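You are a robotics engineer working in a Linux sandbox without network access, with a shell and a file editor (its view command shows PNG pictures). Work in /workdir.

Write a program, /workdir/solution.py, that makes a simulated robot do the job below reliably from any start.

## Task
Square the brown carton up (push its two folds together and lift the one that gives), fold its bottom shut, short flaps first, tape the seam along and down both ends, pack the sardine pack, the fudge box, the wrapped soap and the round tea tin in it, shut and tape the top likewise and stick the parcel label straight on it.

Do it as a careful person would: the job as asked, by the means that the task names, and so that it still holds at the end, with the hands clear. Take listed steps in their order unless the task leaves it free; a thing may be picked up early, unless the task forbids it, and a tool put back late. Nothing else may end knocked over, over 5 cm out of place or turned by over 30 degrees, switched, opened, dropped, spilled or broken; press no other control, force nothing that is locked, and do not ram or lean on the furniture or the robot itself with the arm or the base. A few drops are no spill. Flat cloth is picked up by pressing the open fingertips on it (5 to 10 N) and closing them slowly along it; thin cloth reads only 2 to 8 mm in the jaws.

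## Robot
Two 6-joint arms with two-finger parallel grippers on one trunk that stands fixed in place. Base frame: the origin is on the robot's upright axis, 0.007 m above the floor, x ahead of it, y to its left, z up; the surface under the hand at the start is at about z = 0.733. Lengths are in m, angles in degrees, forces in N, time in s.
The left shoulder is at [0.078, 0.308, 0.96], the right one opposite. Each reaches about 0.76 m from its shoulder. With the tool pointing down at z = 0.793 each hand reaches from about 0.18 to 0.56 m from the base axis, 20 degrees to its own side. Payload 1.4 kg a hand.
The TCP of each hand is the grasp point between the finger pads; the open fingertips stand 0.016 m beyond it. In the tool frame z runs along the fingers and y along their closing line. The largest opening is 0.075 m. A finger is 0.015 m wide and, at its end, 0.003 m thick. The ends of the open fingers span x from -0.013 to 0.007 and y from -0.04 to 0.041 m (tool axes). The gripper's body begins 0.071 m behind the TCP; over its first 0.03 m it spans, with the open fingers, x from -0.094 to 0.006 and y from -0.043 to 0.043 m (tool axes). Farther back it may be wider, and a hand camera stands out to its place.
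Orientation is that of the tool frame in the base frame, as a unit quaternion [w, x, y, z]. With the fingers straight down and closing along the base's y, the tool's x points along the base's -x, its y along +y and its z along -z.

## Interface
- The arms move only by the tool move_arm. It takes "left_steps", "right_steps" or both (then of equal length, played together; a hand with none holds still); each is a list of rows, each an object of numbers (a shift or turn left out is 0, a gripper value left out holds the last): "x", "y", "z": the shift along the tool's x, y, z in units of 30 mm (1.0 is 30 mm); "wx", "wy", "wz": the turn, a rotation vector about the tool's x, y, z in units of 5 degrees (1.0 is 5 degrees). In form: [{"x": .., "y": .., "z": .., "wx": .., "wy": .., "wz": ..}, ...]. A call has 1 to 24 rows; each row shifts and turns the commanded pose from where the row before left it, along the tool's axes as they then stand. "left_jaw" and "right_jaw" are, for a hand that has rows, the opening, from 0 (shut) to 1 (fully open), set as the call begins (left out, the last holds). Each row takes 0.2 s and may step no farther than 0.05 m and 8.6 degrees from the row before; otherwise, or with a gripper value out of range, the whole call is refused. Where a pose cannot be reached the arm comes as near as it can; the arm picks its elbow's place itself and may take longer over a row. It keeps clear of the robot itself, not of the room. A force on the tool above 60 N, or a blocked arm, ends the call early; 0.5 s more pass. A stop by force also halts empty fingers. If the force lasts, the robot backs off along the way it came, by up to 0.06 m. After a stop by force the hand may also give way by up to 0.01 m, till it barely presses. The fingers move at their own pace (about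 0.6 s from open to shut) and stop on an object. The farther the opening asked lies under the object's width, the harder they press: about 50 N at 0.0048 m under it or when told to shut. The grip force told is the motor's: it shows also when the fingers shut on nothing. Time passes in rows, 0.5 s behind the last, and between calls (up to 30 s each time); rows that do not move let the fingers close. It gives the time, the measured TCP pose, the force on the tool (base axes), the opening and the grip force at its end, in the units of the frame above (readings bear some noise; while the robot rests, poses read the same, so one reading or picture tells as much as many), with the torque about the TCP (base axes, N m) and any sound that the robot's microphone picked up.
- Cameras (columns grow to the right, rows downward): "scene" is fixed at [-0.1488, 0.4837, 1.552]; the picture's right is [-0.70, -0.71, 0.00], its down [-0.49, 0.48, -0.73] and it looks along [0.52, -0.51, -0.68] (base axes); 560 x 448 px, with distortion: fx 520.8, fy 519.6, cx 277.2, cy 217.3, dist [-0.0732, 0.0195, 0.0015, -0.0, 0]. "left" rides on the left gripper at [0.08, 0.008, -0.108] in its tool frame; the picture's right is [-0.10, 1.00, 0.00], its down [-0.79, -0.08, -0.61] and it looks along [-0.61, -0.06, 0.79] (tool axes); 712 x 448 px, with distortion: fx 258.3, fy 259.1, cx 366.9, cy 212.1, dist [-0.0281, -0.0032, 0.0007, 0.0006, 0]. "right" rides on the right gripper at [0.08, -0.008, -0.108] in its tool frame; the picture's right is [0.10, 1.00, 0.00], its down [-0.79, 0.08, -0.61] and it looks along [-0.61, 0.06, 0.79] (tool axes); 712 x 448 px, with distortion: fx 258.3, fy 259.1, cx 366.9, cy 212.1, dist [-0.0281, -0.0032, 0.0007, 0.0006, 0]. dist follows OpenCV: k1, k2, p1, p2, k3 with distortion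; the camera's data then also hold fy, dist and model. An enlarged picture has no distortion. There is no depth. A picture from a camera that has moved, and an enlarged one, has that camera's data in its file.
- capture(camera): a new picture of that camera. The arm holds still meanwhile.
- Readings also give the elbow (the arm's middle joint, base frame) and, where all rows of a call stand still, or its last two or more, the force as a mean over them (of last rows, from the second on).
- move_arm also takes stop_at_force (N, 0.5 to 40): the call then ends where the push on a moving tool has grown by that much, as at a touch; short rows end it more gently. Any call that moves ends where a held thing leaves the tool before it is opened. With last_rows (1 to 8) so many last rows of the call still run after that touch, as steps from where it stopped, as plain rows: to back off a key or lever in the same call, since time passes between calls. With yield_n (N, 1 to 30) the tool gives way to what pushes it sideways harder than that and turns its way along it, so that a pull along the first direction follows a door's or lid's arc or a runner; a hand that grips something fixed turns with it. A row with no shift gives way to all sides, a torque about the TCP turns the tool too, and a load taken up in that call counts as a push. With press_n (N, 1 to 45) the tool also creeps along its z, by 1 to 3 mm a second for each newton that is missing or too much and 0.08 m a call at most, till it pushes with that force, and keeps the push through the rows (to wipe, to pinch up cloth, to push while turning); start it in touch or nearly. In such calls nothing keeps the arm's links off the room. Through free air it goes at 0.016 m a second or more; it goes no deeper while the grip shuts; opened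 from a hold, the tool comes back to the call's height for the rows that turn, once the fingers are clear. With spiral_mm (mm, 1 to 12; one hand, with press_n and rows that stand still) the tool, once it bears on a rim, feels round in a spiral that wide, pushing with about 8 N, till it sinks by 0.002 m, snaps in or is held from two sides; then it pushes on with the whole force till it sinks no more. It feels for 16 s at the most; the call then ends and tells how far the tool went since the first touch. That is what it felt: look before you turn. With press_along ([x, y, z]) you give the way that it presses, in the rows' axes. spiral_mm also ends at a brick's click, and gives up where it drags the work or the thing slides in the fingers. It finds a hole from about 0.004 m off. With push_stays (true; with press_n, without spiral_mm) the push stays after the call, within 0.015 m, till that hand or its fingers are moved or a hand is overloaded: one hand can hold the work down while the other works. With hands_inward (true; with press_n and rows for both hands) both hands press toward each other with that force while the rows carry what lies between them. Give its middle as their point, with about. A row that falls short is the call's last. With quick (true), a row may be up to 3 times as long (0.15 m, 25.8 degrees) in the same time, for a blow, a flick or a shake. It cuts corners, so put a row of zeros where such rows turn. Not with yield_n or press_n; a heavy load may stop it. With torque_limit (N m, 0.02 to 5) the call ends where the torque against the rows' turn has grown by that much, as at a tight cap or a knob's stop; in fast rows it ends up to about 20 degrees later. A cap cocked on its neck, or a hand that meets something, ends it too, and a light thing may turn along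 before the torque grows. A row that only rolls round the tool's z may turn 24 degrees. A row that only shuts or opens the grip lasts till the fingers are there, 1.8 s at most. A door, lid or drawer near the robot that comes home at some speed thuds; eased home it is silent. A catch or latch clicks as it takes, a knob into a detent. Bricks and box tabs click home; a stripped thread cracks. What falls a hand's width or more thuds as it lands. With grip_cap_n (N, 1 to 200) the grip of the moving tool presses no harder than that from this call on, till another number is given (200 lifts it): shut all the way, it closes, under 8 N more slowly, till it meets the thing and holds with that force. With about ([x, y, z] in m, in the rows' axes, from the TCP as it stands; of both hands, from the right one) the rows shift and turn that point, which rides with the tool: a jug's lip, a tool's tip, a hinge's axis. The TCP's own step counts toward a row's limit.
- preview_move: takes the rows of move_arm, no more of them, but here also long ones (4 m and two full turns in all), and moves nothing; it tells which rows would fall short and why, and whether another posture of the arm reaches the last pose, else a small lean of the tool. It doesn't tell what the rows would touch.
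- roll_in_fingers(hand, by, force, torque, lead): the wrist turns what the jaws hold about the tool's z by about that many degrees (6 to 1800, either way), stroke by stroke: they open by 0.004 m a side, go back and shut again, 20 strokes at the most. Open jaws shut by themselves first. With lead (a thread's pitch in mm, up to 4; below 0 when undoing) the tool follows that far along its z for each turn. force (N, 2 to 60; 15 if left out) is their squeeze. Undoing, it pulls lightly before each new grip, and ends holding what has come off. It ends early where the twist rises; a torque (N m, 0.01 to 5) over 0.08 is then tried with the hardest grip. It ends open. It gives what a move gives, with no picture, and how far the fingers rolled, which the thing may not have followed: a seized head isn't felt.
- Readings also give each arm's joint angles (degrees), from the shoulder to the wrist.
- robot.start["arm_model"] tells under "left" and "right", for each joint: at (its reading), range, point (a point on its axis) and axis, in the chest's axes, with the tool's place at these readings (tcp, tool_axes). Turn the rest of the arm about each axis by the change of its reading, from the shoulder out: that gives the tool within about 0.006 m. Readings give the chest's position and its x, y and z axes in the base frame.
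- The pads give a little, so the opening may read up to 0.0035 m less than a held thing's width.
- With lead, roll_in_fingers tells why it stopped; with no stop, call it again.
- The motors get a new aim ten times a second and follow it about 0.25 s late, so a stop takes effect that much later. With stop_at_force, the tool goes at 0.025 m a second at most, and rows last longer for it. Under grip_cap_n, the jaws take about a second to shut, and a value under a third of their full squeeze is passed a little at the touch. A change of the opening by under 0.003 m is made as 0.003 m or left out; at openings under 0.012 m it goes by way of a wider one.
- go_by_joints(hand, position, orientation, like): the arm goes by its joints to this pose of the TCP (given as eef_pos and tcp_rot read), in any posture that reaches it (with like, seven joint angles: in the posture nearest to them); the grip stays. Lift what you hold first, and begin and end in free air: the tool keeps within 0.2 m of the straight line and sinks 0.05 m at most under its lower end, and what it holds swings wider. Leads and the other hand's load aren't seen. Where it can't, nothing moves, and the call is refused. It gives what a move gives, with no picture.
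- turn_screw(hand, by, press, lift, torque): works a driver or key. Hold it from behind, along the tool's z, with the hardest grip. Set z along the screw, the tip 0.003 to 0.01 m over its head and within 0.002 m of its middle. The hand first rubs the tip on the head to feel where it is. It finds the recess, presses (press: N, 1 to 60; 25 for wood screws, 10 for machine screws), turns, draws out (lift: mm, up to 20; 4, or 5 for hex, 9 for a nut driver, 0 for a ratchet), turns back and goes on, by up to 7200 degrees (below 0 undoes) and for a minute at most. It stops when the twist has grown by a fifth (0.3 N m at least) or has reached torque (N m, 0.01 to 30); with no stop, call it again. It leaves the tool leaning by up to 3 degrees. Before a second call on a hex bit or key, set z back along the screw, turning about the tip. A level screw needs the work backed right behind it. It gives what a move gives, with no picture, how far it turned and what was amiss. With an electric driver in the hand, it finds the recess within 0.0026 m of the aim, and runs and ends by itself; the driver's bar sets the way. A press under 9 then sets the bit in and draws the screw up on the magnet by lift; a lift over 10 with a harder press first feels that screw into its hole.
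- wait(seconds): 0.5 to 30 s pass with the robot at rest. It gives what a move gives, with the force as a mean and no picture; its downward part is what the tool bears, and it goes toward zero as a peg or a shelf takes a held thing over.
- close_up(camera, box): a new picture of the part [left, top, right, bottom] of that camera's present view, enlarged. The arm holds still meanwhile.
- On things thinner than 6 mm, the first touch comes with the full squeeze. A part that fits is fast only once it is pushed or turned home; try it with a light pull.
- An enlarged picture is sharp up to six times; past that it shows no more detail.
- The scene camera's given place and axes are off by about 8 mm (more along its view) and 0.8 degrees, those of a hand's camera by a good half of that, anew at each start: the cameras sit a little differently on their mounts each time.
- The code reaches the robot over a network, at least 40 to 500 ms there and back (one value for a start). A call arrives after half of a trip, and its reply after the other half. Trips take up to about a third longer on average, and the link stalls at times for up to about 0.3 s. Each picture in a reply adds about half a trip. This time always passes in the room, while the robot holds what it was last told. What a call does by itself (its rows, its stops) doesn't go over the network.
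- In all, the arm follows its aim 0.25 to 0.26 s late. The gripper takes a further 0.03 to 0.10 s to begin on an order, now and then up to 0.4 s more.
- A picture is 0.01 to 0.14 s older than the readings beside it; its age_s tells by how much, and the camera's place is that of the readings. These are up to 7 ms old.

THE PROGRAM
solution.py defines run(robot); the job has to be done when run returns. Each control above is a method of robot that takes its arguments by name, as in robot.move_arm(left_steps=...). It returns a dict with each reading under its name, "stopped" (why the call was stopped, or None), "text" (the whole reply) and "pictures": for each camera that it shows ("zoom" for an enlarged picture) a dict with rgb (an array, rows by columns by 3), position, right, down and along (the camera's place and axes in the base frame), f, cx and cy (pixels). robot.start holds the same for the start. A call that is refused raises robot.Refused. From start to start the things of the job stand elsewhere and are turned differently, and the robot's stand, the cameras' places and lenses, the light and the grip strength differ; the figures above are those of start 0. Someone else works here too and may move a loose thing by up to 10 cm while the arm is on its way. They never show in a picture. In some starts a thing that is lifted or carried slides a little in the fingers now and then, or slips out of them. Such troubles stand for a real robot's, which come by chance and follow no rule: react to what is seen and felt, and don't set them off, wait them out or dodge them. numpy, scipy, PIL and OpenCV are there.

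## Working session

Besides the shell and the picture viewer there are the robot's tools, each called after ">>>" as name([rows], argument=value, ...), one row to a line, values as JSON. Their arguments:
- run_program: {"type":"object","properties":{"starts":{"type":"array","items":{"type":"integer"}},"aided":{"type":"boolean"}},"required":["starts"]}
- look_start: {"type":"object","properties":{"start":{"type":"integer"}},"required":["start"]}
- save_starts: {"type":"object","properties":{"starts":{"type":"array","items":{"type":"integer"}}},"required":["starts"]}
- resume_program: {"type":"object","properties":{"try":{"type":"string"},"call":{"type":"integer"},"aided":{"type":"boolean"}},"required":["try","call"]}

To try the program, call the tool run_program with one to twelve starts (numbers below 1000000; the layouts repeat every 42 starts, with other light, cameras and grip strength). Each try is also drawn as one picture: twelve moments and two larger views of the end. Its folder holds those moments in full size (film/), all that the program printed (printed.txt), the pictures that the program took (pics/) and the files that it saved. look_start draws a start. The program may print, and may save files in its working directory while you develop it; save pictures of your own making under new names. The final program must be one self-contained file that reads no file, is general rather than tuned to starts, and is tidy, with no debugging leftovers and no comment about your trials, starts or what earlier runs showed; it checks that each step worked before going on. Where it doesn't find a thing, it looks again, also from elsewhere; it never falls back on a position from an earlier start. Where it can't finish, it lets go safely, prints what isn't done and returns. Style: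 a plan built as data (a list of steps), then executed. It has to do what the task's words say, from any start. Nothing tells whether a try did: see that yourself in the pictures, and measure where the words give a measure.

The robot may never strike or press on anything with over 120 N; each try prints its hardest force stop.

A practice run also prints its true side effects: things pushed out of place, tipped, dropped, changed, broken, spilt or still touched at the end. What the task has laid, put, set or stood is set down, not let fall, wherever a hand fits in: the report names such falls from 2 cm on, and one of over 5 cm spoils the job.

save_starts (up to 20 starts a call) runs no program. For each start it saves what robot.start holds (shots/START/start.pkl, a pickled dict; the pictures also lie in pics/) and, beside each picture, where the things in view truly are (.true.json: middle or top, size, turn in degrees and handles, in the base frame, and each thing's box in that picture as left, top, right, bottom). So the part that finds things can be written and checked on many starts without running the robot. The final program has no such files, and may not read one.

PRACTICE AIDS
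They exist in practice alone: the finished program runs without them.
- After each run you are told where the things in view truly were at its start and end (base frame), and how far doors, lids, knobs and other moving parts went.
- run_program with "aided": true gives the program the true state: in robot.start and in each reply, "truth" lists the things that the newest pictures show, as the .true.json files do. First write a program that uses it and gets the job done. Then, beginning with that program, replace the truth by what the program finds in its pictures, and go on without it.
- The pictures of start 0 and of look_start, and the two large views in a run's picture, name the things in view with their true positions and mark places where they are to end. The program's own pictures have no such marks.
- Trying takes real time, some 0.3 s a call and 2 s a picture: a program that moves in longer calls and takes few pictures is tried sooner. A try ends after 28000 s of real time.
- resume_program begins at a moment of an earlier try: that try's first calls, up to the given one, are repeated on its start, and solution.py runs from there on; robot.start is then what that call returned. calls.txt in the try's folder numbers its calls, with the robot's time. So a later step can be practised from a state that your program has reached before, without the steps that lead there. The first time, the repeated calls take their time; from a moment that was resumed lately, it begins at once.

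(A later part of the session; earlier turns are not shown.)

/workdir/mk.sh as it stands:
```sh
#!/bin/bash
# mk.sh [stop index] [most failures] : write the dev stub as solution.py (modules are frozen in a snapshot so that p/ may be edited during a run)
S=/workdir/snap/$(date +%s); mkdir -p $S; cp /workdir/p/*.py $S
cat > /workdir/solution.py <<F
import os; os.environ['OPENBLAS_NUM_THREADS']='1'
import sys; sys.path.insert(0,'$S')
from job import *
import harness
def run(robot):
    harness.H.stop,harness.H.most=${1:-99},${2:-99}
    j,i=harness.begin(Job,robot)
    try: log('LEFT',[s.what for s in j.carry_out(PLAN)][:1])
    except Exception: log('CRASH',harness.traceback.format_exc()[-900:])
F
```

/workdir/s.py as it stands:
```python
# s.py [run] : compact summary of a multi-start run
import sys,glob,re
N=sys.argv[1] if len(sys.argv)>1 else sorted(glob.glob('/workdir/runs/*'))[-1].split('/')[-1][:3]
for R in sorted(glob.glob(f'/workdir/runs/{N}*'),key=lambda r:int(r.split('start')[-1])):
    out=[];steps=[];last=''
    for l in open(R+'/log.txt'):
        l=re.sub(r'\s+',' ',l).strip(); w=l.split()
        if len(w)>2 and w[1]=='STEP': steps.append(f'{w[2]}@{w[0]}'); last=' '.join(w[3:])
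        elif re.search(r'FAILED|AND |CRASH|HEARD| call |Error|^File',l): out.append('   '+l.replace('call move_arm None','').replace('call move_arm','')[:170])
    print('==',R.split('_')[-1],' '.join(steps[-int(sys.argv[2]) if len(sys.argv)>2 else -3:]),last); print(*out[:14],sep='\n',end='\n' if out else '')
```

>>> run_program(starts=[0,1,2,3,4,5,6,7], aided=true)

```text
start 0: the program ran to its end; ended at 1066 s after 644 calls; force stops 0; side effects: gift book was pushed out of place; gift carton left is still touched; gift carton left top is still touched; gift gun is still touched; picture: runs/084_start0/film.png
truly, at the start (base frame, m): brown carton middle [0.383, -0.198, 0.735], turned -92.0 degrees; sardine pack middle [0.251, 0.129, 0.747], turned -98.0 degrees; brown carton inside top [0.338, -0.196, 0.822], turned -92.0 degrees; fudge box middle [0.261, -0.013, 0.752], turned 67.0 degrees; wrapped soap middle [0.414, 0.101, 0.747], turned -79.0 degrees; round tea tin middle [0.392, 0.005, 0.752], turned -177.0 degrees; parcel label middle [0.513, 0.055, 0.809], turned -103.0 degrees; brown carton back wall middle [0.378, -0.368, 0.745], turned to 178.0 degrees (shut 90.0, open 0.0); brown carton left wall middle [0.384, -0.163, 0.742], turned to 2.0 degrees (shut 90.0, open 0.0); brown carton back top flap middle [0.471, -0.37, 0.745], turned to 0.0 degrees (shut 90.0, open 0.0); brown carton back bottom flap middle [0.284, -0.365, 0.745], turned to 0.0 degrees (shut 90.0, open 0.0); brown carton front top flap middle [0.477, -0.201, 0.735], turned to 0.0 degrees (shut 90.0, open 0.0); brown carton front bottom flap middle [0.289, -0.195, 0.735], turned to 0.0 degrees (shut 90.0, open 0.0); brown carton left top flap middle [0.474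, -0.165, 0.742], turned to 0.0 degrees (shut 90.0, open 0.0); brown carton left bottom flap middle [0.294, -0.16, 0.742], turned to 0.0 degrees (shut 90.0, open 0.0); carton leaflet middle [0.652, -0.248, 0.866], turned -84.0 degrees
truly, at the end (base frame, m): brown carton middle [0.266, -0.205, 0.888], turned -50.0 degrees; sardine pack middle [0.251, 0.129, 0.747], turned -98.0 degrees; brown carton inside top [0.328, -0.143, 0.932], turned -50.0 degrees; fudge box middle [0.326, 0.075, 0.752], turned 90.0 degrees; wrapped soap middle [0.414, 0.101, 0.747], turned -79.0 degrees; round tea tin middle [0.252, 0.004, 0.752], turned -169.0 degrees; parcel label middle [0.49, 0.194, 0.809], turned -38.0 degrees; brown carton left wall middle [0.257, -0.058, 0.867], turned to 88.8 degrees (shut 90.0, open 0.0); brown carton left top flap middle [0.268, -0.071, 0.778], turned to 0.3 degrees (shut 90.0, open 0.0); blue tape gun middle [0.453, -0.337, 0.809], turned 91.0 degrees; brown carton left bottom flap middle [0.279, -0.085, 0.921], turned to 90.0 degrees (shut 90.0, open 0.0); brown carton right top flap middle [0.416, -0.249, 0.821], turned to 10.7 degrees (shut 90.0, open 0.0); brown carton front bottom flap middle [0.294, -0.17, 0.938], turned to 90.2 degrees (shut 90.0, open 0.0); brown carton front top flap middle [0.278, -0.217, 0.796], turned to 1.7 degrees (shut 90.0, open 0.0); brown carton right wall middle [0.411, -0.243, 0.91], turned to 88.8 degrees (shut 90.0, open 0.0); brown carton back bottom flap middle [0.363, -0.117, 0.938], turned to 90.2 degrees (shut 90.0, open 0.0)
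truly, parts that move: brown carton back wall turns from 90 (shut) to 0 (open) degrees: 178 at the start, 50.2 to 178 on the way, 91.2 at the end; brown carton left wall turns from 90 (shut) to 0 (open) degrees: 2 at the start, 2 to 129.8 on the way, 88.8 at the end; brown carton back top flap turns from 90 (shut) to 0 (open) degrees: 0 at the start, -0.7 to 2.8 on the way, 2 at the end; brown carton back bottom flap turns from 90 (shut) to 0 (open) degrees: 0 at the start, -14.4 to 90.3 on the way, 90.2 at the end; brown carton front top flap turns from 90 (shut) to 0 (open) degrees: 0 at the start, -0.9 to 2.5 on the way, 1.7 at the end; brown carton front bottom flap turns from 90 (shut) to 0 (open) degrees: 0 at the start, -8.4 to 90.3 on the way, 90.2 at the end; brown carton left top flap turns from 90 (shut) to 0 (open) degrees: 0 at the start, 0 to 0.3 on the way, 0.3 at the end; brown carton left bottom flap turns from 90 (shut) to 0 (open) degrees: 0 at the start, 0 to 139.8 on the way, 90 at the end
Could not lay the flat carton handy: a pose was out of reach.
Could not square the carton: the carton was moved.
Could not turn the carton over: the carton is not as it should be.

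start 1: the program ran to its end; ended at 105 s after 58 calls; force stops 0; side effects: none; picture: runs/084_start1/film.png
truly, at the start (base frame, m): brown carton middle [0.404, -0.28, 0.744], turned -116.0 degrees; sardine pack middle [0.44, 0.077, 0.756], turned -23.0 degrees; brown carton inside top [0.364, -0.26, 0.83], turned -116.0 degrees; fudge box middle [0.346, 0.187, 0.761], turned 84.0 degrees; wrapped soap middle [0.427, -0.027, 0.756], turned -56.0 degrees; round tea tin middle [0.299, -0.038, 0.761], turned 50.0 degrees; parcel label middle [0.562, 0.005, 0.817], turned -112.0 degrees; brown carton left bottom flap middle [0.339, -0.208, 0.751], turned to 0.0 degrees (shut 90.0, open 0.0); brown carton front bottom flap middle [0.32, -0.238, 0.744], turned to 0.0 degrees (shut 90.0, open 0.0); brown carton left wall middle [0.42, -0.248, 0.751], turned to 2.0 degrees (shut 90.0, open 0.0); brown carton left top flap middle [0.5, -0.288, 0.751], turned to 0.0 degrees (shut 90.0, open 0.0); brown carton back bottom flap middle [0.245, -0.391, 0.754], turned to 0.0 degrees (shut 90.0, open 0.0); brown carton front top flap middle [0.488, -0.321, 0.744], turned to 0.0 degrees (shut 90.0, open 0.0); brown carton back wall middle [0.329, -0.432, 0.754], turned to 178.0 degrees (shut 90.0, open 0.0); brown carton back top flap middle [0.413, -0.474, 0.754], turned to 0.0 degrees (shut 90.0, open 0.0); label feeder middle [0.586, -0.005, 0.779], turned -112.0 degrees
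truly, at the end (base frame, m): brown carton middle [0.404, -0.28, 0.744], turned -116.0 degrees; sardine pack middle [0.44, 0.077, 0.756], turned -23.0 degrees; brown carton inside top [0.364, -0.26, 0.83], turned -116.0 degrees; fudge box middle [0.346, 0.187, 0.761], turned 84.0 degrees; wrapped soap middle [0.427, -0.027, 0.756], turned -56.0 degrees; round tea tin middle [0.299, -0.038, 0.761], turned 50.0 degrees; parcel label middle [0.562, 0.005, 0.817], turned -112.0 degrees; brown carton back bottom flap middle [0.245, -0.391, 0.754], turned to 0.0 degrees (shut 90.0, open 0.0); brown carton front bottom flap middle [0.32, -0.238, 0.744], turned to 0.0 degrees (shut 90.0, open 0.0); brown carton left bottom flap middle [0.339, -0.208, 0.751], turned to 0.0 degrees (shut 90.0, open 0.0); brown carton left wall middle [0.42, -0.248, 0.751], turned to 2.0 degrees (shut 90.0, open 0.0); brown carton left top flap middle [0.5, -0.288, 0.751], turned to 0.0 degrees (shut 90.0, open 0.0); brown carton front top flap middle [0.488, -0.321, 0.744], turned to 0.0 degrees (shut 90.0, open 0.0); brown carton back wall middle [0.329, -0.432, 0.754], turned to 178.0 degrees (shut 90.0, open 0.0); brown carton back top flap middle [0.413, -0.474, 0.754], turned to 0.0 degrees (shut 90.0, open 0.0); label feeder middle [0.586, -0.005, 0.779], turned -112.0 degrees
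truly, parts that move: brown carton left bottom flap turns from 90 (shut) to 0 (open) degrees: 0 at the start, 0 to 0 on the way, 0 at the end; brown carton front bottom flap turns from 90 (shut) to 0 (open) degrees: 0 at the start, 0 to 0 on the way, 0 at the end; brown carton left wall turns from 90 (shut) to 0 (open) degrees: 2 at the start, 2 to 2 on the way, 2 at the end; brown carton left top flap turns from 90 (shut) to 0 (open) degrees: 0 at the start, 0 to 0 on the way, 0 at the end; brown carton back bottom flap turns from 90 (shut) to 0 (open) degrees: 0 at the start, 0 to 0 on the way, 0 at the end; brown carton front top flap turns from 90 (shut) to 0 (open) degrees: 0 at the start, 0 to 0 on the way, 0 at the end; brown carton back wall turns from 90 (shut) to 0 (open) degrees: 178 at the start, 178 to 178 on the way, 178 at the end; brown carton back top flap turns from 90 (shut) to 0 (open) degrees: 0 at the start, 0 to 0 on the way, 0 at the end
Could not find the things: a pose was out of reach.
Could not find the things: a pose was out of reach.
Could not find the things: a pose was out of reach.

start 2: the simulator could not run this start; take another

start 3: the program ran to its end; ended at 1668 s after 1083 calls; force stops 0; side effects: gift fudge broken; gift carton back top is still touched; picture: runs/084_start3/film.png
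truly, at the start (base frame, m): brown carton middle [0.308, -0.283, 0.743], turned -82.0 degrees; sardine pack middle [0.36, 0.131, 0.754], turned 136.0 degrees; brown carton inside top [0.264, -0.289, 0.83], turned -82.0 degrees; fudge box middle [0.373, -0.08, 0.759], turned -121.0 degrees; wrapped soap middle [0.287, -0.016, 0.755], turned 72.0 degrees; round tea tin middle [0.508, 0.089, 0.76], turned -80.0 degrees; parcel label middle [0.537, -0.078, 0.816], turned -112.0 degrees; brown carton left bottom flap middle [0.214, -0.26, 0.75], turned to 0.0 degrees (shut 90.0, open 0.0); brown carton front bottom flap middle [0.215, -0.295, 0.743], turned to 0.0 degrees (shut 90.0, open 0.0); brown carton left wall middle [0.303, -0.248, 0.75], turned to 2.0 degrees (shut 90.0, open 0.0); brown carton back bottom flap middle [0.238, -0.464, 0.753], turned to 0.0 degrees (shut 90.0, open 0.0); brown carton left top flap middle [0.392, -0.236, 0.75], turned to 0.0 degrees (shut 90.0, open 0.0); brown carton back wall middle [0.331, -0.451, 0.753], turned to 178.0 degrees (shut 90.0, open 0.0); brown carton front top flap middle [0.401, -0.27, 0.743], turned to 0.0 degrees (shut 90.0, open 0.0); brown carton right bottom flap middle [0.247, -0.498, 0.746], turned to -0.0 degrees (shut 90.0, open 0.0); brown carton right wall middle [0.336, -0.486, 0.746], turned to 2.0 degrees (shut 90.0, open 0.0)
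truly, at the end (base frame, m): brown carton middle [0.442, -0.176, 0.793], turned -64.0 degrees; parcel label middle [0.537, -0.078, 0.816], turned -112.0 degrees; brown carton right top flap middle [0.399, -0.289, 0.841], turned to 88.9 degrees (shut 90.0, open 0.0); brown carton right wall middle [0.419, -0.327, 0.794], turned to 87.7 degrees (shut 90.0, open 0.0); brown carton left top flap middle [0.333, -0.146, 0.841], turned to 88.9 degrees (shut 90.0, open 0.0); brown carton back top flap middle [0.32, -0.244, 0.871], turned to 51.1 degrees (shut 90.0, open 0.0); brown carton front top flap middle [0.412, -0.191, 0.871], turned to 51.5 degrees (shut 90.0, open 0.0); brown carton left wall middle [0.312, -0.108, 0.794], turned to 87.7 degrees (shut 90.0, open 0.0); brown carton back wall middle [0.289, -0.258, 0.794], turned to 92.3 degrees (shut 90.0, open 0.0); brown carton back bottom flap middle [0.328, -0.239, 0.743], turned to 90.0 degrees (shut 90.0, open 0.0); label feeder middle [0.561, -0.087, 0.779], turned -112.0 degrees; carton leaflet middle [0.693, -0.417, 0.874], turned -94.0 degrees
truly, parts that move: brown carton left bottom flap turns from 90 (shut) to 0 (open) degrees: 0 at the start, -0.8 to 141.2 on the way, 89.7 at the end; brown carton front bottom flap turns from 90 (shut) to 0 (open) degrees: 0 at the start, -2.7 to 90.3 on the way, 90 at the end; brown carton left wall turns from 90 (shut) to 0 (open) degrees: 2 at the start, 2 to 127.8 on the way, 87.7 at the end; brown carton back bottom flap turns from 90 (shut) to 0 (open) degrees: 0 at the start, -18 to 90.3 on the way, 90 at the end; brown carton left top flap turns from 90 (shut) to 0 (open) degrees: 0 at the start, 0 to 124 on the way, 88.9 at the end; brown carton back wall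 turns from 90 (shut) to 0 (open) degrees: 178 at the start, 52.2 to 178 on the way, 92.3 at the end; brown carton front top flap turns from 90 (shut) to 0 (open) degrees: 0 at the start, -4.4 to 90 on the way, 51.5 at the end; brown carton right bottom flap turns from 90 (shut) to 0 (open) degrees: -0 at the start, -1 to 130.5 on the way, 89.7 at the end
Could not square the carton: the carton did not stay square.
Could not pack the wrapped soap: the wrapped soap slipped out of the jaws.
Could not set the carton handy for taping: the left hand was held up.

start 4: the simulator could not run this start; take another

start 5: the program ran to its end; ended at 1182 s after 729 calls; force stops 0; side effects: gift carton back bottom is still touched; gift gun is still touched; picture: runs/084_start5/film.png
truly, at the start (base frame, m): brown carton middle [0.559, -0.234, 0.747], turned -107.0 degrees; sardine pack middle [0.446, 0.19, 0.76], turned -41.0 degrees; brown carton inside top [0.516, -0.221, 0.834], turned -107.0 degrees; fudge box middle [0.443, 0.029, 0.763], turned -14.0 degrees; wrapped soap middle [0.576, 0.091, 0.76], turned 36.0 degrees; round tea tin middle [0.576, -0.055, 0.765], turned -117.0 degrees; parcel label middle [0.689, -0.034, 0.821], turned -107.0 degrees; brown carton front bottom flap middle [0.469, -0.206, 0.747], turned to 0.0 degrees (shut 90.0, open 0.0); brown carton left bottom flap middle [0.483, -0.174, 0.754], turned to 0.0 degrees (shut 90.0, open 0.0); brown carton back bottom flap middle [0.42, -0.369, 0.757], turned to 0.0 degrees (shut 90.0, open 0.0); brown carton left wall middle [0.569, -0.2, 0.754], turned to 2.0 degrees (shut 90.0, open 0.0); brown carton back wall middle [0.509, -0.396, 0.757], turned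 to 178.0 degrees (shut 90.0, open 0.0); brown carton left top flap middle [0.655, -0.227, 0.754], turned to 0.0 degrees (shut 90.0, open 0.0); brown carton front top flap middle [0.649, -0.261, 0.747], turned to 0.0 degrees (shut 90.0, open 0.0); brown carton back top flap middle [0.599, -0.424, 0.757], turned to 0.0 degrees (shut 90.0, open 0.0)
truly, at the end (base frame, m): brown carton middle [0.385, -0.248, 0.882], turned -55.0 degrees; sardine pack middle [0.446, 0.19, 0.76], turned -41.0 degrees; brown carton inside top [0.457, -0.198, 0.925], turned -55.0 degrees; fudge box middle [0.376, 0.046, 0.763], turned -90.0 degrees; wrapped soap middle [0.449, 0.075, 0.76], turned -90.0 degrees; round tea tin middle [0.374, 0.15, 0.765], turned -48.0 degrees; parcel label middle [0.689, -0.034, 0.821], turned -107.0 degrees; brown carton back bottom flap middle [0.497, -0.179, 0.93], turned to 90.3 degrees (shut 90.0, open 0.0); brown carton back wall middle [0.531, -0.155, 0.878], turned to 92.2 degrees (shut 90.0, open 0.0); blue tape gun middle [0.293, 0.008, 1.048], turned -54.0 degrees; brown carton front bottom flap middle [0.422, -0.223, 0.932], turned to 90.2 degrees (shut 90.0, open 0.0); brown carton left bottom flap middle [0.413, -0.137, 0.927], turned to 90.0 degrees (shut 90.0, open 0.0); brown carton back top flap middle [0.52, -0.163, 0.787], turned to 16.4 degrees (shut 90.0, open 0.0); brown carton left wall middle [0.389, -0.101, 0.88], turned to 87.8 degrees (shut 90.0, open 0.0); brown carton right top flap middle [0.526, -0.303, 0.79], turned to -0.5 degrees (shut 90.0, open 0.0); brown carton left top flap middle [0.388, -0.103, 0.79], turned to 0.9 degrees (shut 90.0, open 0.0)
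truly, parts that move: brown carton front bottom flap turns from 90 (shut) to 0 (open) degrees: 0 at the start, -13 to 90.3 on the way, 90.2 at the end; brown carton left bottom flap turns from 90 (shut) to 0 (open) degrees: 0 at the start, -1 to 137.4 on the way, 90 at the end; brown carton back bottom flap turns from 90 (shut) to 0 (open) degrees: 0 at the start, -9.4 to 90.3 on the way, 90.3 at the end; brown carton left wall turns from 90 (shut) to 0 (open) degrees: 2 at the start, 2 to 128.8 on the way, 87.8 at the end; brown carton back wall turns from 90 (shut) to 0 (open) degrees: 178 at the start, 51.2 to 178 on the way, 92.2 at the end; brown carton left top flap turns from 90 (shut) to 0 (open) degrees: 0 at the start, 0 to 1 on the way, 0.9 at the end; brown carton front top flap turns from 90 (shut) to 0 (open) degrees: 0 at the start, -0.8 to 2.8 on the way, -0.7 at the end; brown carton back top flap turns from 90 (shut) to 0 (open) degrees: 0 at the start, -0.6 to 16.4 on the way, 16.4 at the end
Could not square the carton: the carton did not stay square.
Could not fold the short bottom flaps: a flap does not give.
Could not tape the bottom: a pose was out of reach.

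start 6: the program ran to its end; ended at 1646 s after 1094 calls; force stops 0; side effects: gift carton right top is still touched; picture: runs/084_start6/film.png
truly, at the start (base frame, m): brown carton middle [0.413, -0.276, 0.75], turned -107.0 degrees; sardine pack middle [0.362, 0.154, 0.761], turned -134.0 degrees; brown carton inside top [0.37, -0.263, 0.837], turned -107.0 degrees; fudge box middle [0.269, 0.027, 0.765], turned 44.0 degrees; wrapped soap middle [0.384, -0.047, 0.762], turned 175.0 degrees; round tea tin middle [0.589, 0.156, 0.768], turned 154.0 degrees; parcel label middle [0.556, 0.017, 0.824], turned -100.0 degrees; brown carton front bottom flap middle [0.323, -0.249, 0.75], turned to 0.0 degrees (shut 90.0, open 0.0); brown carton left bottom flap middle [0.337, -0.216, 0.757], turned to 0.0 degrees (shut 90.0, open 0.0); brown carton left wall middle [0.423, -0.243, 0.757], turned to 2.0 degrees (shut 90.0, open 0.0); brown carton back bottom flap middle [0.274, -0.411, 0.76], turned to 0.0 degrees (shut 90.0, open 0.0); brown carton back wall middle [0.364, -0.439, 0.76], turned to 178.0 degrees (shut 90.0, open 0.0); brown carton left top flap middle [0.509, -0.269, 0.757], turned to 0.0 degrees (shut 90.0, open 0.0); brown carton front top flap middle [0.503, -0.303, 0.75], turned to 0.0 degrees (shut 90.0, open 0.0); brown carton back top flap middle [0.453, -0.466, 0.76], turned to 0.0 degrees (shut 90.0, open 0.0); blue tape gun middle [0.504, -0.599, 0.777], turned -7.0 degrees
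truly, at the end (base frame, m): brown carton middle [0.478, -0.148, 0.801], turned -64.0 degrees; sardine pack middle [0.469, -0.223, 0.768], turned 117.0 degrees; wrapped soap middle [0.401, -0.237, 0.769], turned -64.0 degrees; parcel label middle [0.557, 0.016, 0.824], turned -99.0 degrees; brown carton right top flap middle [0.435, -0.26, 0.849], turned to 88.7 degrees (shut 90.0, open 0.0); brown carton left top flap middle [0.368, -0.117, 0.849], turned to 88.6 degrees (shut 90.0, open 0.0); brown carton right wall middle [0.455, -0.298, 0.801], turned to 88.3 degrees (shut 90.0, open 0.0); brown carton left wall middle [0.347, -0.079, 0.801], turned to 88.3 degrees (shut 90.0, open 0.0); brown carton right bottom flap middle [0.435, -0.26, 0.754], turned to 89.7 degrees (shut 90.0, open 0.0); brown carton front top flap middle [0.449, -0.162, 0.879], turned to 49.5 degrees (shut 90.0, open 0.0); brown carton back top flap middle [0.354, -0.214, 0.879], turned to 49.7 degrees (shut 90.0, open 0.0); brown carton back wall middle [0.324, -0.229, 0.801], turned to 91.7 degrees (shut 90.0, open 0.0); label feeder middle [0.582, 0.012, 0.786], turned -99.0 degrees; blue tape gun middle [0.504, -0.601, 0.777], turned -7.0 degrees; carton leaflet middle [0.841, -0.261, 0.881], turned -86.0 degrees
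truly, parts that move: brown carton front bottom flap turns from 90 (shut) to 0 (open) degrees: 0 at the start, -2.5 to 90.3 on the way, 90 at the end; brown carton left bottom flap turns from 90 (shut) to 0 (open) degrees: 0 at the start, -1.1 to 146.9 on the way, 89.7 at the end; brown carton left wall turns from 90 (shut) to 0 (open) degrees: 2 at the start, 2 to 129.3 on the way, 88.3 at the end; brown carton back bottom flap turns from 90 (shut) to 0 (open) degrees: 0 at the start, -14.3 to 90.3 on the way, 90 at the end; brown carton back wall turns from 90 (shut) to 0 (open) degrees: 178 at the start, 50.7 to 178 on the way, 91.7 at the end; brown carton left top flap turns from 90 (shut) to 0 (open) degrees: 0 at the start, 0 to 122.4 on the way, 88.6 at the end; brown carton front top flap turns from 90 (shut) to 0 (open) degrees: 0 at the start, 0 to 90.3 on the way, 49.5 at the end; brown carton back top flap turns from 90 (shut) to 0 (open) degrees: 0 at the start, -18.1 to 90.3 on the way, 49.7 at the end
Could not open the carton and stand it up: the carton sank back.
Could not set the carton handy for taping: the carton slipped from between the hands.
Could not set the carton handy for taping: the carton slipped from between the hands.

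start 7: the program ran to its end; ended at 542 s after 303 calls; force stops 0; side effects: none; picture: runs/084_start7/film.png
truly, at the start (base frame, m): brown carton middle [0.462, -0.329, 0.738], turned -98.0 degrees; sardine pack middle [0.411, 0.12, 0.75], turned 166.0 degrees; brown carton inside top [0.418, -0.323, 0.825], turned -98.0 degrees; fudge box middle [0.409, -0.11, 0.754], turned 57.0 degrees; wrapped soap middle [0.446, 0.002, 0.75], turned -86.0 degrees; round tea tin middle [0.287, -0.148, 0.756], turned -127.0 degrees; parcel label middle [0.557, -0.031, 0.812], turned -104.0 degrees; brown carton left bottom flap middle [0.378, -0.282, 0.745], turned to 0.0 degrees (shut 90.0, open 0.0); brown carton front bottom flap middle [0.369, -0.316, 0.738], turned to 0.0 degrees (shut 90.0, open 0.0); brown carton left wall middle [0.467, -0.294, 0.745], turned to 2.0 degrees (shut 90.0, open 0.0); brown carton back bottom flap middle [0.345, -0.484, 0.748], turned to 0.0 degrees (shut 90.0, open 0.0); brown carton right bottom flap middle [0.344, -0.519, 0.741], turned to -0.0 degrees (shut 90.0, open 0.0); brown carton left top flap middle [0.556, -0.307, 0.745], turned to 0.0 degrees (shut 90.0, open 0.0); brown carton back wall middle [0.438, -0.497, 0.748], turned to 178.0 degrees (shut 90.0, open 0.0); brown carton front top flap middle [0.555, -0.343, 0.738], turned to 0.0 degrees (shut 90.0, open 0.0); brown carton back top flap middle [0.531, -0.511, 0.748], turned to 0.0 degrees (shut 90.0, open 0.0)
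truly, at the end (base frame, m): brown carton middle [0.427, -0.233, 0.738], turned -82.0 degrees; sardine pack middle [0.411, 0.12, 0.75], turned 166.0 degrees; brown carton inside top [0.383, -0.239, 0.825], turned -82.0 degrees; fudge box middle [0.349, 0.022, 0.754], turned 45.0 degrees; wrapped soap middle [0.498, 0.074, 0.75], turned -90.0 degrees; round tea tin middle [0.272, -0.3, 0.756], turned -159.0 degrees; parcel label middle [0.557, -0.031, 0.812], turned -104.0 degrees; brown carton left wall middle [0.421, -0.189, 0.779], turned to 25.8 degrees (shut 90.0, open 0.0); brown carton right wall middle [0.454, -0.428, 0.775], turned to 25.8 degrees (shut 90.0, open 0.0); brown carton left bottom flap middle [0.332, -0.201, 0.779], turned to 0.1 degrees (shut 90.0, open 0.0); brown carton left top flap middle [0.51, -0.177, 0.778], turned to 0.8 degrees (shut 90.0, open 0.0); brown carton back wall middle [0.448, -0.384, 0.816], turned to 154.2 degrees (shut 90.0, open 0.0); brown carton right bottom flap middle [0.365, -0.441, 0.775], turned to -0.1 degrees (shut 90.0, open 0.0); brown carton right top flap middle [0.543, -0.416, 0.775], turned to -0.1 degrees (shut 90.0, open 0.0); brown carton back bottom flap middle [0.355, -0.397, 0.815], turned to 1.4 degrees (shut 90.0, open 0.0); brown carton back top flap middle [0.541, -0.371, 0.816], turned to 0.2 degrees (shut 90.0, open 0.0)
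truly, parts that move: brown carton left bottom flap turns from 90 (shut) to 0 (open) degrees: 0 at the start, 0 to 0.1 on the way, 0.1 at the end; brown carton front bottom flap turns from 90 (shut) to 0 (open) degrees: 0 at the start, 0 to 0.6 on the way, 0.5 at the end; brown carton left wall turns from 90 (shut) to 0 (open) degrees: 2 at the start, 2 to 92.5 on the way, 25.8 at the end; brown carton back bottom flap turns from 90 (shut) to 0 (open) degrees: 0 at the start, 0 to 1.4 on the way, 1.4 at the end; brown carton right bottom flap turns from 90 (shut) to 0 (open) degrees: -0 at the start, -0.1 to -0 on the way, -0.1 at the end; brown carton left top flap turns from 90 (shut) to 0 (open) degrees: 0 at the start, 0 to 1.6 on the way, 0.8 at the end; brown carton back wall turns from 90 (shut) to 0 (open) degrees: 178 at the start, 87.5 to 178 on the way, 154.2 at the end; brown carton front top flap turns from 90 (shut) to 0 (open) degrees: 0 at the start, 0 to 1.2 on the way, 0.4 at the end
Could not open the carton and stand it up: the right hand was held up.
Could not open the carton and stand it up: the carton was moved.
Could not open the carton and stand it up: the carton did not open.
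```

```bash
cd /workdir; python3 s.py 084 30; free -m; df -h /workdir | tail -1
```

```text
== start0 1@46 2@125 3@190 3@226 4@265 5@311 6@349 7@433 8@466 9@605 10@622 return_gun | sim 1040 wall 1839 cpu 157
   77  (right hand out of reach, approached as far as the arm can: row 5 (row 5: the arm would meet the other arm; short by 0.033 m and 7.0 degrees))
   77 FAILED lay_handy a pose was out of reach (lay_handy:125 make_room:174 step_back:156 lookout:192 go:168 play:144)
   204 FAILED square the carton was moved (square:292 pinch:206 check_still:152)
   641 FAILED turn_over the carton is not as it should be (turn_over:95 clamp_through:35 check_still:150 watch:139)
== start1  
   19  (left hand out of reach, approached as far as the arm can: row 5 (row 5: the arm would meet the other arm; short by 0.006 m and 2.0 degrees))
   19 FAILED calibrate a pose was out of reach (calibrate:101 go:168 play:144)
   35  (left hand out of reach, approached as far as the arm can: row 5 (row 5: the arm would meet the other arm; short by 0.007 m and 3.0 degrees))
   35 FAILED calibrate a pose was out of reach (calibrate:101 go:168 play:144)
   55  (left hand out of reach, approached as far as the arm can: row 4 (row 4: the arm would meet the other arm; short by 0.014 m and 5.0 degrees))
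   55 FAILED calibrate a pose was out of reach (calibrate:101 go:168 play:144)
== start2  
== start3 1@46 2@125 3@189 3@256 4@295 5@339 6@375 7@458 8@491 9@615 10@632 11@675 12@723 13@771 14@857 15@904 16@939 17@977 18@1061 fold_long | sim 1640 wall 2637 cpu 207
   235 FAILED square the carton did not stay square (square:306)
   742 HEARD (crack)
   790 FAILED pack the wrapped soap slipped out of the jaws (pack:71 take:121 check_held:77)
   1080 FAILED set_handy the left hand was held up (set_handy:73 shift:62 clamp_through:41 creep:166 move:161 play:148)
== start4  
== start5 1@47 2@137 3@199 3@269 4@310 5@355 5@441 6@480 7@560 8@593 set_handy | sim 990 wall 1683 cpu 156
   248 FAILED square the carton did not stay square (square:306)
   416 FAILED fold_short a flap does not give (fold_short:167 push_flaps:135)
   726  (left hand out of reach, approached as far as the arm can: row 4 (row 4: the arm would meet the other arm; short by 0.015 m and 2.0 degrees))
   726 FAILED tape a pose was out of reach (tape:151 lift_off:189 ease:185 play:144)
== start6 1@45 2@76 2@128 3@188 4@226 5@270 6@308 7@393 8@435 9@583 10@622 11@665 12@719 13@792 14@866 15@940 16@946 17@988 18@1071 fold_long | sim 1620 wall 2604 cpu 222
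   109 HEARD (thud)
   112 FAILED open_up the carton sank back (open_up:239)
   415 FAILED set_handy the carton slipped from between the hands (set_handy:73 shift:62 clamp_through:47)
   1091 FAILED set_handy the carton slipped from between the hands (set_handy:73 shift:62 clamp_through:47)
== start7 1@45 2@148 2@216 2@277 lay_handy | sim 481 wall 1135 cpu 135
   171 FAILED open_up the right hand was held up (open_up:235 raise_walls:167 move:161 play:148)
   260 FAILED open_up the carton was moved (open_up:253 pinch:206 check_still:152)
   300 FAILED open_up the carton did not open (open_up:235 raise_walls:174)
               total        used        free      shared  buff/cache   available
Mem:            3984         318        3731          13         117        3665
Swap:              0           0           0
/dev/vda        252G  6.7G   75G   9% /
```

```bash
cd /workdir; cat runs/084_start2/log.txt | head -3; cat runs/084_start4/log.txt | tail -2 | cut -c1-200; cat > g.sh <<'E'
#!/bin/bash
# g.sh RUN START FROM TO : compact log lines of calls FROM..TO
awk -v a=$3 -v b=$4 '$1>=a && $1<=b' /workdir/runs/$1_start$2/log.txt | sed 's/ top \[-*[01] -*[01] -*[01] -*[01]\]//; s/ bot \[-*[01] -*[01] -*[01] -*[01]\]//; s/ pitch -*[01]\b//; s/-0\b\([^.]\)/0\1/g; s/   */ /g; s/ roll 0//; s/ roll -*180//; s/ bot \[90 90 90 90\]//; s/ pack\b//; s/ box\b//; s/wrapped //; s/tea //; s/ \[\(-*[01] \)\{8\}-*[01]\]//; s/seen carton/see/' | cut -c1-${W:-190}
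E
chmod +x g.sh; ./g.sh 084 3 189 256; echo; ./g.sh 084 5 199 269;  echo; ./g.sh 084 0 190 265
```

```text
0 begin 07:55:43 
5   seen carton 0.81/0.81 300 [306 -267 97] yaw 74 roll 90 pitch 0 c 2 top [-0 -0 0 0] bot [0 -0 0 0] ERR [7 7 8] 0.3 [0 -0 -0 0 0 0 -0 0 0]
5   seen leaflet 0.56/0.61 130 [651 -405 1] -15
5   seen leaflet 0.45/0.53 86 [651 -272 9] -6
46 trim [-3 -4 2 56 23 -64 2 -3 10 -9 8 3 -1 1 -2 -11 -5 -2 2 1 1 1 -34 -38 -2 -4 -0 -4 0 -1 1 -1 2 4 -12 1 -3 0 5 12 -5 9] table 753 chi [3 4 0 0 6 5 5 10 1 3 6 3 2 4 3 8 3 3 2 7 0 1] 22
189 see 0.80/0.80 441 [309 -163 134] yaw 148 c 61 top [2 -1 0 2] bot [0 -5 0 0] ERR [1 0 -1] -0.5 [0 1 0 0 0 0 -2 0 0]
189 STEP 3 open_up | sim 348 wall 1024 cpu 113
195 see 0.79/0.79 445 [310 -163 133] yaw 148 c 61 top [2 -1 0 2] bot [0 -5 0 0] ERR [1 -1 -2] -0.6 [0 1 0 0 0 0 -2 0 0]
195 true (back front) ((l 0.7) (r 1)) [390 -220] 120
201 see 0.90/0.90 319 [314 -163 135] yaw 148 c 61 top [2 -1 0 1] bot [1 -4 -2 -1] ERR [5 0 -1] -0.6 [1 1 0 0 0 1 0 -2 -1]
207 ([310 -163 152] 61.2 ((3 [-4 4 0]) (3 [-2 1 3]))) TRUE [309 -160 150] yaw 147 c 59 bot [0 -4 0 1]
209 ([390 -220 151] 90 ((3 [-5 -1 -2]) (3 [-4 -1 0]))) TRUE [390 -213 153] yaw 119 c 88 bot [0 -4 0 1]
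211 ([436 -258 151] 131 ((3 [-6 2 0]) (3 [3 1 1]))) TRUE [428 -252 151] yaw 120 roll -179 c 126 bot [0 -2 0 1]
214 ([390 -220 151] 90 ((3 [-6 0 -3]) (3 [-6 1 1]))) TRUE [392 -215 152] yaw 119 c 89 bot [0 -4 0 1]
216 ([390 -220 133] 90 ((3 [1 4 -3]) (3 [2 2 -1]))) TRUE [387 -217 135] yaw 119 c 89 bot [0 -4 0 1]
219 see 0.88/0.88 195 [388 -218 134] yaw 118 c 89 top [2 -1 0 1] bot [0 -5 -2 1] ERR [1 0 -1] -0.3 [0 1 -1 0 0 0 -1 -2 0]
223 see 0.88/0.88 191 [390 -218 134] yaw 119 c 88 top [2 -1 0 1] bot [1 -5 -1 1] ERR [1 0 -1] -0.4
227 see 0.87/0.87 191 [392 -220 134] yaw 119 c 90 top [2 -1 0 1] bot [1 -5 -1 1] ERR [2 0 -1] -0.3
235 see 0.83/0.83 520 [394 -216 134] yaw 120 c 87 bot [-1 -6 0 2] ERR [0 -3 -1] -0.5
235 FAILED square the carton did not stay square (square:306)
238 at failure TRUE [394 -213 135] yaw 120 c 87 bot [0 -5 0 1]
250 see 0.83/0.83 524 [394 -215 134] yaw 120 c 87 bot [-1 -6 0 2] ERR [0 -2 -1] -0.3
256 see 0.84/0.84 523 [394 -215 134] yaw 120 c 87 bot [-1 -6 0 2] ERR [1 -2 -2] -0.4
256 STEP 3 open_up | sim 445 wall 1162 cpu 130

199 see 0.80/0.80 548 [444 -146 137] yaw 148 c 54 top [0 -1 4 2] bot [0 -3 3 2] ERR [2 -3 -1] -0.6 [1 -1 -1 4 2 0 -2 3 2]
199 STEP 3 open_up | sim 373 wall 1007 cpu 108
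205 see 0.81/0.81 556 [444 -145 137] yaw 148 c 54 top [0 0 2 2] bot [0 -3 2 2] ERR [2 -2 -2] -0.5 [1 0 0 2 1 0 -2 2 2]
205 true (back front) ((l 1.6) (r 1.3)) [430 -220] 116
213 see 0.83/0.83 289 [445 -144 136] yaw 148 c 54 top [1 0 2 2] bot [0 -2 -3 -1] ERR [3 -2 -2] -0.5 [0 0 0 2 1 0 0 -3 -2]
219 ([444 -145 152] 54.2 ((3 [-1 2 2]) (3 [-6 0 -1]))) TRUE [441 -138 153] yaw 147 roll -179 c 52 bot [0 -2 0 1]
221 ([430 -220 151] 90 ((3 [-5 1 3]) (3 [-6 -2 -1]))) TRUE [425 -207 152] yaw 116 roll -178 c 85
223 ([473 -261 151] 131 ((3 [-6 -1 3]) (3 [2 -1 1]))) TRUE [461 -250 151] yaw 116 roll -177 c 125 bot [0 1 0 2]
226 ([430 -220 151] 90 ((3 [-3 3 3]) (3 [-7 0 0]))) TRUE [428 -212 152] yaw 115 roll -179 c 87 bot [0 -1 0 2]
228 ([430 -220 136] 90 ((3 [1 2 -2]) (3 [-1 -1 0]))) TRUE [425 -210 140] yaw 115 c 87 top [1 2 0 1] bot [0 -2 0 3]
231 see 0.84/0.84 89 [426 -211 137] yaw 115 roll -179 c 88 top [0 1 2 2] bot [0 -2 0 3] ERR [1 -1 -2] -0.1 [0 0 -1 2 1 0 1 0 0]
235 see 0.85/0.85 89 [428 -215 137] yaw 116 roll -179 c 89 top [0 1 2 2] bot [0 -2 0 2] ERR [1 -2 -2] 0.1 [0 0 0 2 1 0 0 1 0]
239 see 0.85/0.85 89 [428 -215 137] yaw 116 roll -179 c 89 top [0 1 2 2] bot [0 -2 1 3] ERR [1 -2 -2] 0.2 [0 0 -1 2 1 0 0 1 0]
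248 see 0.82/0.82 540 [423 -206 137] yaw 115 c 85 top [1 2 1 2] bot [-1 -2 0 3] ERR [2 -4 -2] -0.1 [1 0 0 1 1 -1 -1 0 2]
248 FAILED square the carton did not stay square (square:306)
251 at failure TRUE [421 -202 138] yaw 115 c 84 top [1 2 0 1]
263 see 0.83/0.83 556 [423 -204 135] yaw 115 c 85 top [0 2 0 1] bot [-1 -2 0 3] ERR [2 -2 -3] -0.1
269 see 0.81/0.81 572 [423 -204 135] yaw 115 c 85 top [1 2 0 1] bot [-1 -2 -2 2] ERR [2 -2 -3] -0.1
269 STEP 3 open_up | sim 482 wall 1151 cpu 125

190 see 0.80/0.80 545 [337 -147 142] yaw 113 roll 176 c 60 top [-1 -2 1 3] bot [4 0 -5 -4] ERR [1 -4 -4] 0 [0 -1 -2 1 2 4 2 -5 -2]
190 STEP 3 open_up | sim 338 wall 1006 cpu 103
196 see 0.81/0.81 545 [337 -146 145] yaw 113 roll 175 pitch 2 c 60 top [-1 -1 1 3] bot [2 -1 -3 -4] ERR [1 -3 -2] 0.1 [0 -1 -1 1 2 1 1 -3 -1]
196 true (front right) ((l 0.7) (r 0.4)) [390 -200] 116
204 see 0.57/0.57 145 [336 -153 143] yaw 120 roll 176 pitch 2 c 64 top [-1 -1 1 3] bot [-1 2 5 120] ERR [-26 -33 8] 7.8 [7 -1 -2 1 2 -2 3 5 121]
204 FAILED square the carton was moved (square:292 pinch:206 check_still:152)
207 at failure TRUE [362 -119 135] yaw 112 c 58
220 see 0.80/0.80 663 [363 -122 133] yaw 112 c 58 bot [-1 -2 -2 -2] ERR [1 -3 -1] 0.2 [0 0 0 0 0 -1 0 -2 0]
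226 see 0.79/0.79 652 [363 -123 133] yaw 113 c 58 bot [-1 -2 -2 -1] ERR [1 -3 -2] 0.3 [0 1 0 0 0 -1 0 -2 0]
226 STEP 3 open_up | sim 391 wall 1081 cpu 123
232 see 0.80/0.80 664 [363 -123 133] yaw 113 c 58 bot [-1 -2 -2 -1] ERR [1 -3 -2] 0.3 [0 1 0 0 0 -1 0 -2 0]
232 true (back right) ((l 0.7) (r 0.3)) [390 -200] 112
239 see 0.85/0.85 276 [365 -124 135] yaw 112 c 59 bot [2 -1 -2 -2] ERR [3 -5 0] -0.2 [2 0 0 0 0 1 1 -2 -1]
245 ([363 -123 151] 57.7 ((3 [-1 8 -2]) (3 [-4 2 2]))) TRUE [362 -125 144] yaw 112 roll -179 c 57 bot [0 -1 -2 -1]
247 ([390 -200 151] 90 ((3 [-2 6 -6]) (3 [-4 2 -2]))) TRUE [389 -200 150] yaw 112 c 89 bot [0 0 -2 -1]
249 ([430 -244 151] 131 ((3 [-2 3 -8]) (3 [-3 -2 -3]))) TRUE [426 -242 152] yaw 113 roll -179 c 130 bot [0 0 -2 -1]
252 ([390 -200 151] 90 ((3 [-2 3 -6]) (3 [-8 -4 -2]))) TRUE [392 -197 150] yaw 113 c 89 bot [0 -1 -2 -1]
254 ([390 -200 133] 90 ((3 [-2 4 -9]) (3 [-6 0 -5]))) TRUE [390 -198 135] yaw 112 roll -179 c 89 top [0 3 0 1] bot [0 -1 -2 -1]
257 see 0.86/0.86 169 [391 -203 134] yaw 112 c 90 bot [2 -1 -5 0] ERR [1 -6 -1] 0 [1 1 -2 0 0 1 0 -3 1]
265 see 0.81/0.81 529 [389 -201 134] yaw 114 c 88 bot [0 -1 -5 -1] ERR [0 -3 0] 0 [0 1 -1 0 0 0 0 -3 0]
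265 STEP 4 square | sim 487 wall 1174 cpu 129
```

```bash
cd /workdir; ./g.sh 084 0 47 190 | grep -v "push \|down \|lifted\|gripped\|held "; echo ...; ./g.sh 084 0 466 645 | grep -v " roll \["
```

```text
49 pick fudge ((r 0.1))
54 seen fudge 0.96/0.96 115 [261 -15 19] 67 ERR [0 -2 3] -0.4 [-0.01]
63 put fudge ((r 0)) [325 75 752]
75 seen fudge 0.91/0.91 83 [327 76 19] 90 ERR [1 1 2] 0 [0.01]
77 call move_arm None (right hand out of reach, approached as far as the arm can: row 5 (row 5: the arm would meet the other arm; short by 0.033 m and 7.0 degrees))
77 strain right:(489 45) 21
77 FAILED lay_handy a pose was out of reach (lay_handy:125 make_room:174 step_back:156 lookout:192 go:168 play:144)
80 at failure TRUE [383 -198 86] yaw 88 roll 90 c 2
91 see 0.84/0.84 425 [382 -202 89] yaw 88 roll 90 c 3 bot [0 0 2 -1] ERR [0 -4 2] 0.1 [1 0 0 0 1 0 0 2 -1]
94 pick tin ((l 0.1))
100 seen tin 0.68/0.68 45 [391 5 19] 147 ERR [-1 0 2] 0 [-0.11]
108 put tin ((l 0.1)) [250 0 754]
119 seen tin 0.70/0.70 46 [252 -5 19] 158 ERR [0 -2 2] 0 [-0.12]
125 see 0.84/0.84 417 [383 -202 89] yaw 88 roll 90 c 3 bot [-1 0 3 0] ERR [0 -4 2] 0.2 [1 0 0 0 1 -1 0 3 0]
125 opening cost 1.41
125 STEP 2 lay_handy | sim 215 wall 862 cpu 93
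131 see 0.84/0.84 412 [383 -202 89] yaw 88 roll 90 c 3 bot [-1 0 3 0] ERR [0 -4 2] 0.2 [1 0 0 0 1 -1 0 3 0]
131 folds ((l 0.7) (r 0.6))
138 see 0.83/0.83 286 [382 -201 90] yaw 88 roll 89 c 1 top [1 0 5 1] bot [-1 -1 4 -1] ERR [0 -3 4] 0.2 [-1 1 0 5 1 -1 -1 4 -1]
140 table felt (([1 -6 3] [1 -5 -8]) ([2 2 1] [-5 -5 5]))
146 (2 3 424 (([133 -2 0] [1 -9 -7]) ([-291 3 10] [-5 -5 9]))) TRUE [384 -191 86] yaw 88 roll 90 c 2
148 strain left:(126 25) right:(120 30) 4
149 strain left:(104 21) right:(109 25) 3
153 (7 5 353 (([131 -3 0] [0 -5 -5]) ([-183 -4 162] [-7 -5 7]))) TRUE [386 -195 87] yaw 89 roll 90 c 69
155 (9 1.5 286 (([130 -3 0] [0 -3 -4]) ([-98 -20 170] [-8 -9 0]))) TRUE [392 -196 88] yaw 91 roll 90 c 99
157 (10 1.97 315 (([130 -3 0] [0 -4 -4]) ([-136 -21 170] [-7 -5 -3]))) TRUE [392 -196 87] yaw 91 roll 90 c 87
162 see 0.77/0.77 373 [394 -200 87] yaw 92 roll 90 c 87 top [-2 0 1 1] ERR [3 -5 1] 0.1 [1 -2 0 1 1 -1 -1 -1 -1]
162 stand 1.55 ((l 1.3)) [360 -160] 118
169 see 0.81/0.81 220 [393 -201 88] yaw 91 roll 90 c 86 top [-1 0 2 1] bot [0 0 -2 -1] ERR [1 -7 2] -0.2 [0 -1 0 2 1 0 0 -2 -1]
176 ([446 -167 141] 76 ((3 [4 2 -9]))) TRUE [432 -138 150] yaw 90 roll 117 c 64
178 ([423 -159 218] 70 ((3 [12 3 -13]))) TRUE [402 -146 226] yaw 98 roll 135 pitch -4 c 64
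180 ([393 -156 218] 65 ((3 [22 -4 8]))) TRUE [374 -132 211] yaw 107 roll 150 c 62 bot [0 -10 0 -4]
182 ([360 -160 186] 62 ((3 [32 -2 6]))) TRUE [332 -130 178] yaw 114 roll 169 pitch 4 c 58 bot [0 -14 0 -6]
184 ([360 -160 136] 62 ((3 [21 -1 -4]))) TRUE [335 -139 144] yaw 116 roll 177 pitch 3 c 57 bot [0 -6 0 -8]
190 see 0.80/0.80 545 [337 -147 142] yaw 113 roll 176 c 60 top [-1 -2 1 3] bot [4 0 -5 -4] ERR [1 -4 -4] 0 [0 -1 -2 1 2 4 2 -5 -2]
190 STEP 3 open_up | sim 338 wall 1006 cpu 103
...
466 see 0.81/0.81 473 [382 -201 136] yaw 124 c 90 top [1 2 1 1] bot [87 53 87 49] ERR [2 -3 1] 0 [1 1 1 1 1 -2 0 -1 0]
466 STEP 8 set_handy | sim 807 wall 1516 cpu 148
469 pick tape gun ((r 0.6))
475 seen tape gun 0.71/0.71 271 [640 -665 29] 17 ERR [5 -1 2] 0 []
479 gripped tape gun 22 22 50.8
480 lifted 22 50.3
483 held tape gun 0.634 248 [-8 -1 3] [0 -1 0] (ERR [7 -4 4] roller [7 -5 1])
486 see 0.84/0.84 383 [382 -204 135] yaw 124 c 90 top [0 2 1 0] bot [88 52 87 50] ERR [2 -5 0] -0.1
486 tape ((right 8.52 margin 16 lack [0 0 0 0 0 0 0 0 0 0 0 0 0 0.3 0.3 0.3 0.4 1.5] q [-31 17 -5 38 61 -33]) (l 0.2) (l 1.5))
495 held tape gun 0.587 108 [6 0 -4] [0 2 0] (ERR [6 -3 1] roller [6 -3 1])
498 see 0.83/0.83 187 [384 -204 134] yaw 124 c 89 top [-1 2 1 0] bot [88 52 88 49] ERR [5 -6 0] -0.2
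498 tape ((right 6.09 margin 17 lack [0 0 0 0 0 0 0 0 0 0 0 0 0 0.1 0.1 0.1 0.2 1.2] q [-31 17 -5 34 62 -30]) (l 0.1) (l 1.5))
505 held tape gun 0.598 118 [1 0 0] [0 0 0] (ERR [5 -3 1] roller [6 -4 1])
507 strain left:(162 30) 8
508 strain left:(141 25) 1
511 see 0.79/0.79 161 [384 -203 134] yaw 124 c 90 top [-1 2 1 0] bot [90 88 90 89] ERR [2 -6 0] -0.2 [1 -1 -1 1 1 0 -2 0 -2]
527 rips 3 of 3
551 rips 7 of 7
556 see 0.68/0.72 182 [384 -205 136] yaw 124 c 90 top [-2 2 1 0] ERR [3 -7 1] -0.4 [1 -2 0 1 0 0 0 0 0]
556 second ((l 1.5))
561 strain left:(176 27) 4
564 see 0.77/0.77 179 [384 -204 135] yaw 124 c 90 top [-1 2 1 0] ERR [3 -6 1] -0.4
576 rips 6 of 5
591 rips 4 of 3
602 rips 0 of 0
604 lifted off [3 0 -17] [1 -1 0]
605 STEP 9 tape | sim 1016 wall 1805 cpu 156
611 held tape gun 0.493 142 [-1 1 1] [0 -1 0] (ERR [6 -6 0] roller [4 -6 -3])
611 put tape gun ((r 1.7)) [437 -697 765]
616 down 16 [0 1 -2] [-4 -1 3]
617 down 0 [0 1 -2] [-4 -2 1]
622 seen tape gun 0.71/0.71 185 [624 -650 31] 22 ERR [5 1 4] 1 []
622 gun is off by 14 4.67
622 STEP 10 return_gun | sim 1040 wall 1839 cpu 157
628 see 0.67/0.69 353 [384 -201 135] yaw 124 c 89 top [-1 2 1 1] ERR [2 -5 1] -0.2
628 turn 0.94 ((l 0.1) (r 0.2)) [390 -199] 116
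635 see 0.32/0.39 190 [362 -187 138] yaw 131 c 89 top [-1 2 1 2] ERR [28 -38 -15] 1.6 [0 -1 0 -10 0 0 0 0 0]
638 see 0.35/0.43 188 [362 -189 138] yaw 132 c 89 top [0 2 1 3] ERR [28 -39 -15] 2 [0 -1 0 -10 1 0 0 0 0]
641 see 0.36/0.43 187 [361 -188 138] yaw 132 c 89 top [-1 2 1 2] ERR [28 -39 -15] 2 [0 -1 0 -10 1 0 0 0 0]
641 FAILED turn_over the carton is not as it should be (turn_over:95 clamp_through:35 check_still:150 watch:139)
644 at failure TRUE [333 -149 152] yaw 130 pitch -10 c 89 top [0 2 11 2]
644 LEFT ()
```

View /workdir/runs/084_start0/film.png

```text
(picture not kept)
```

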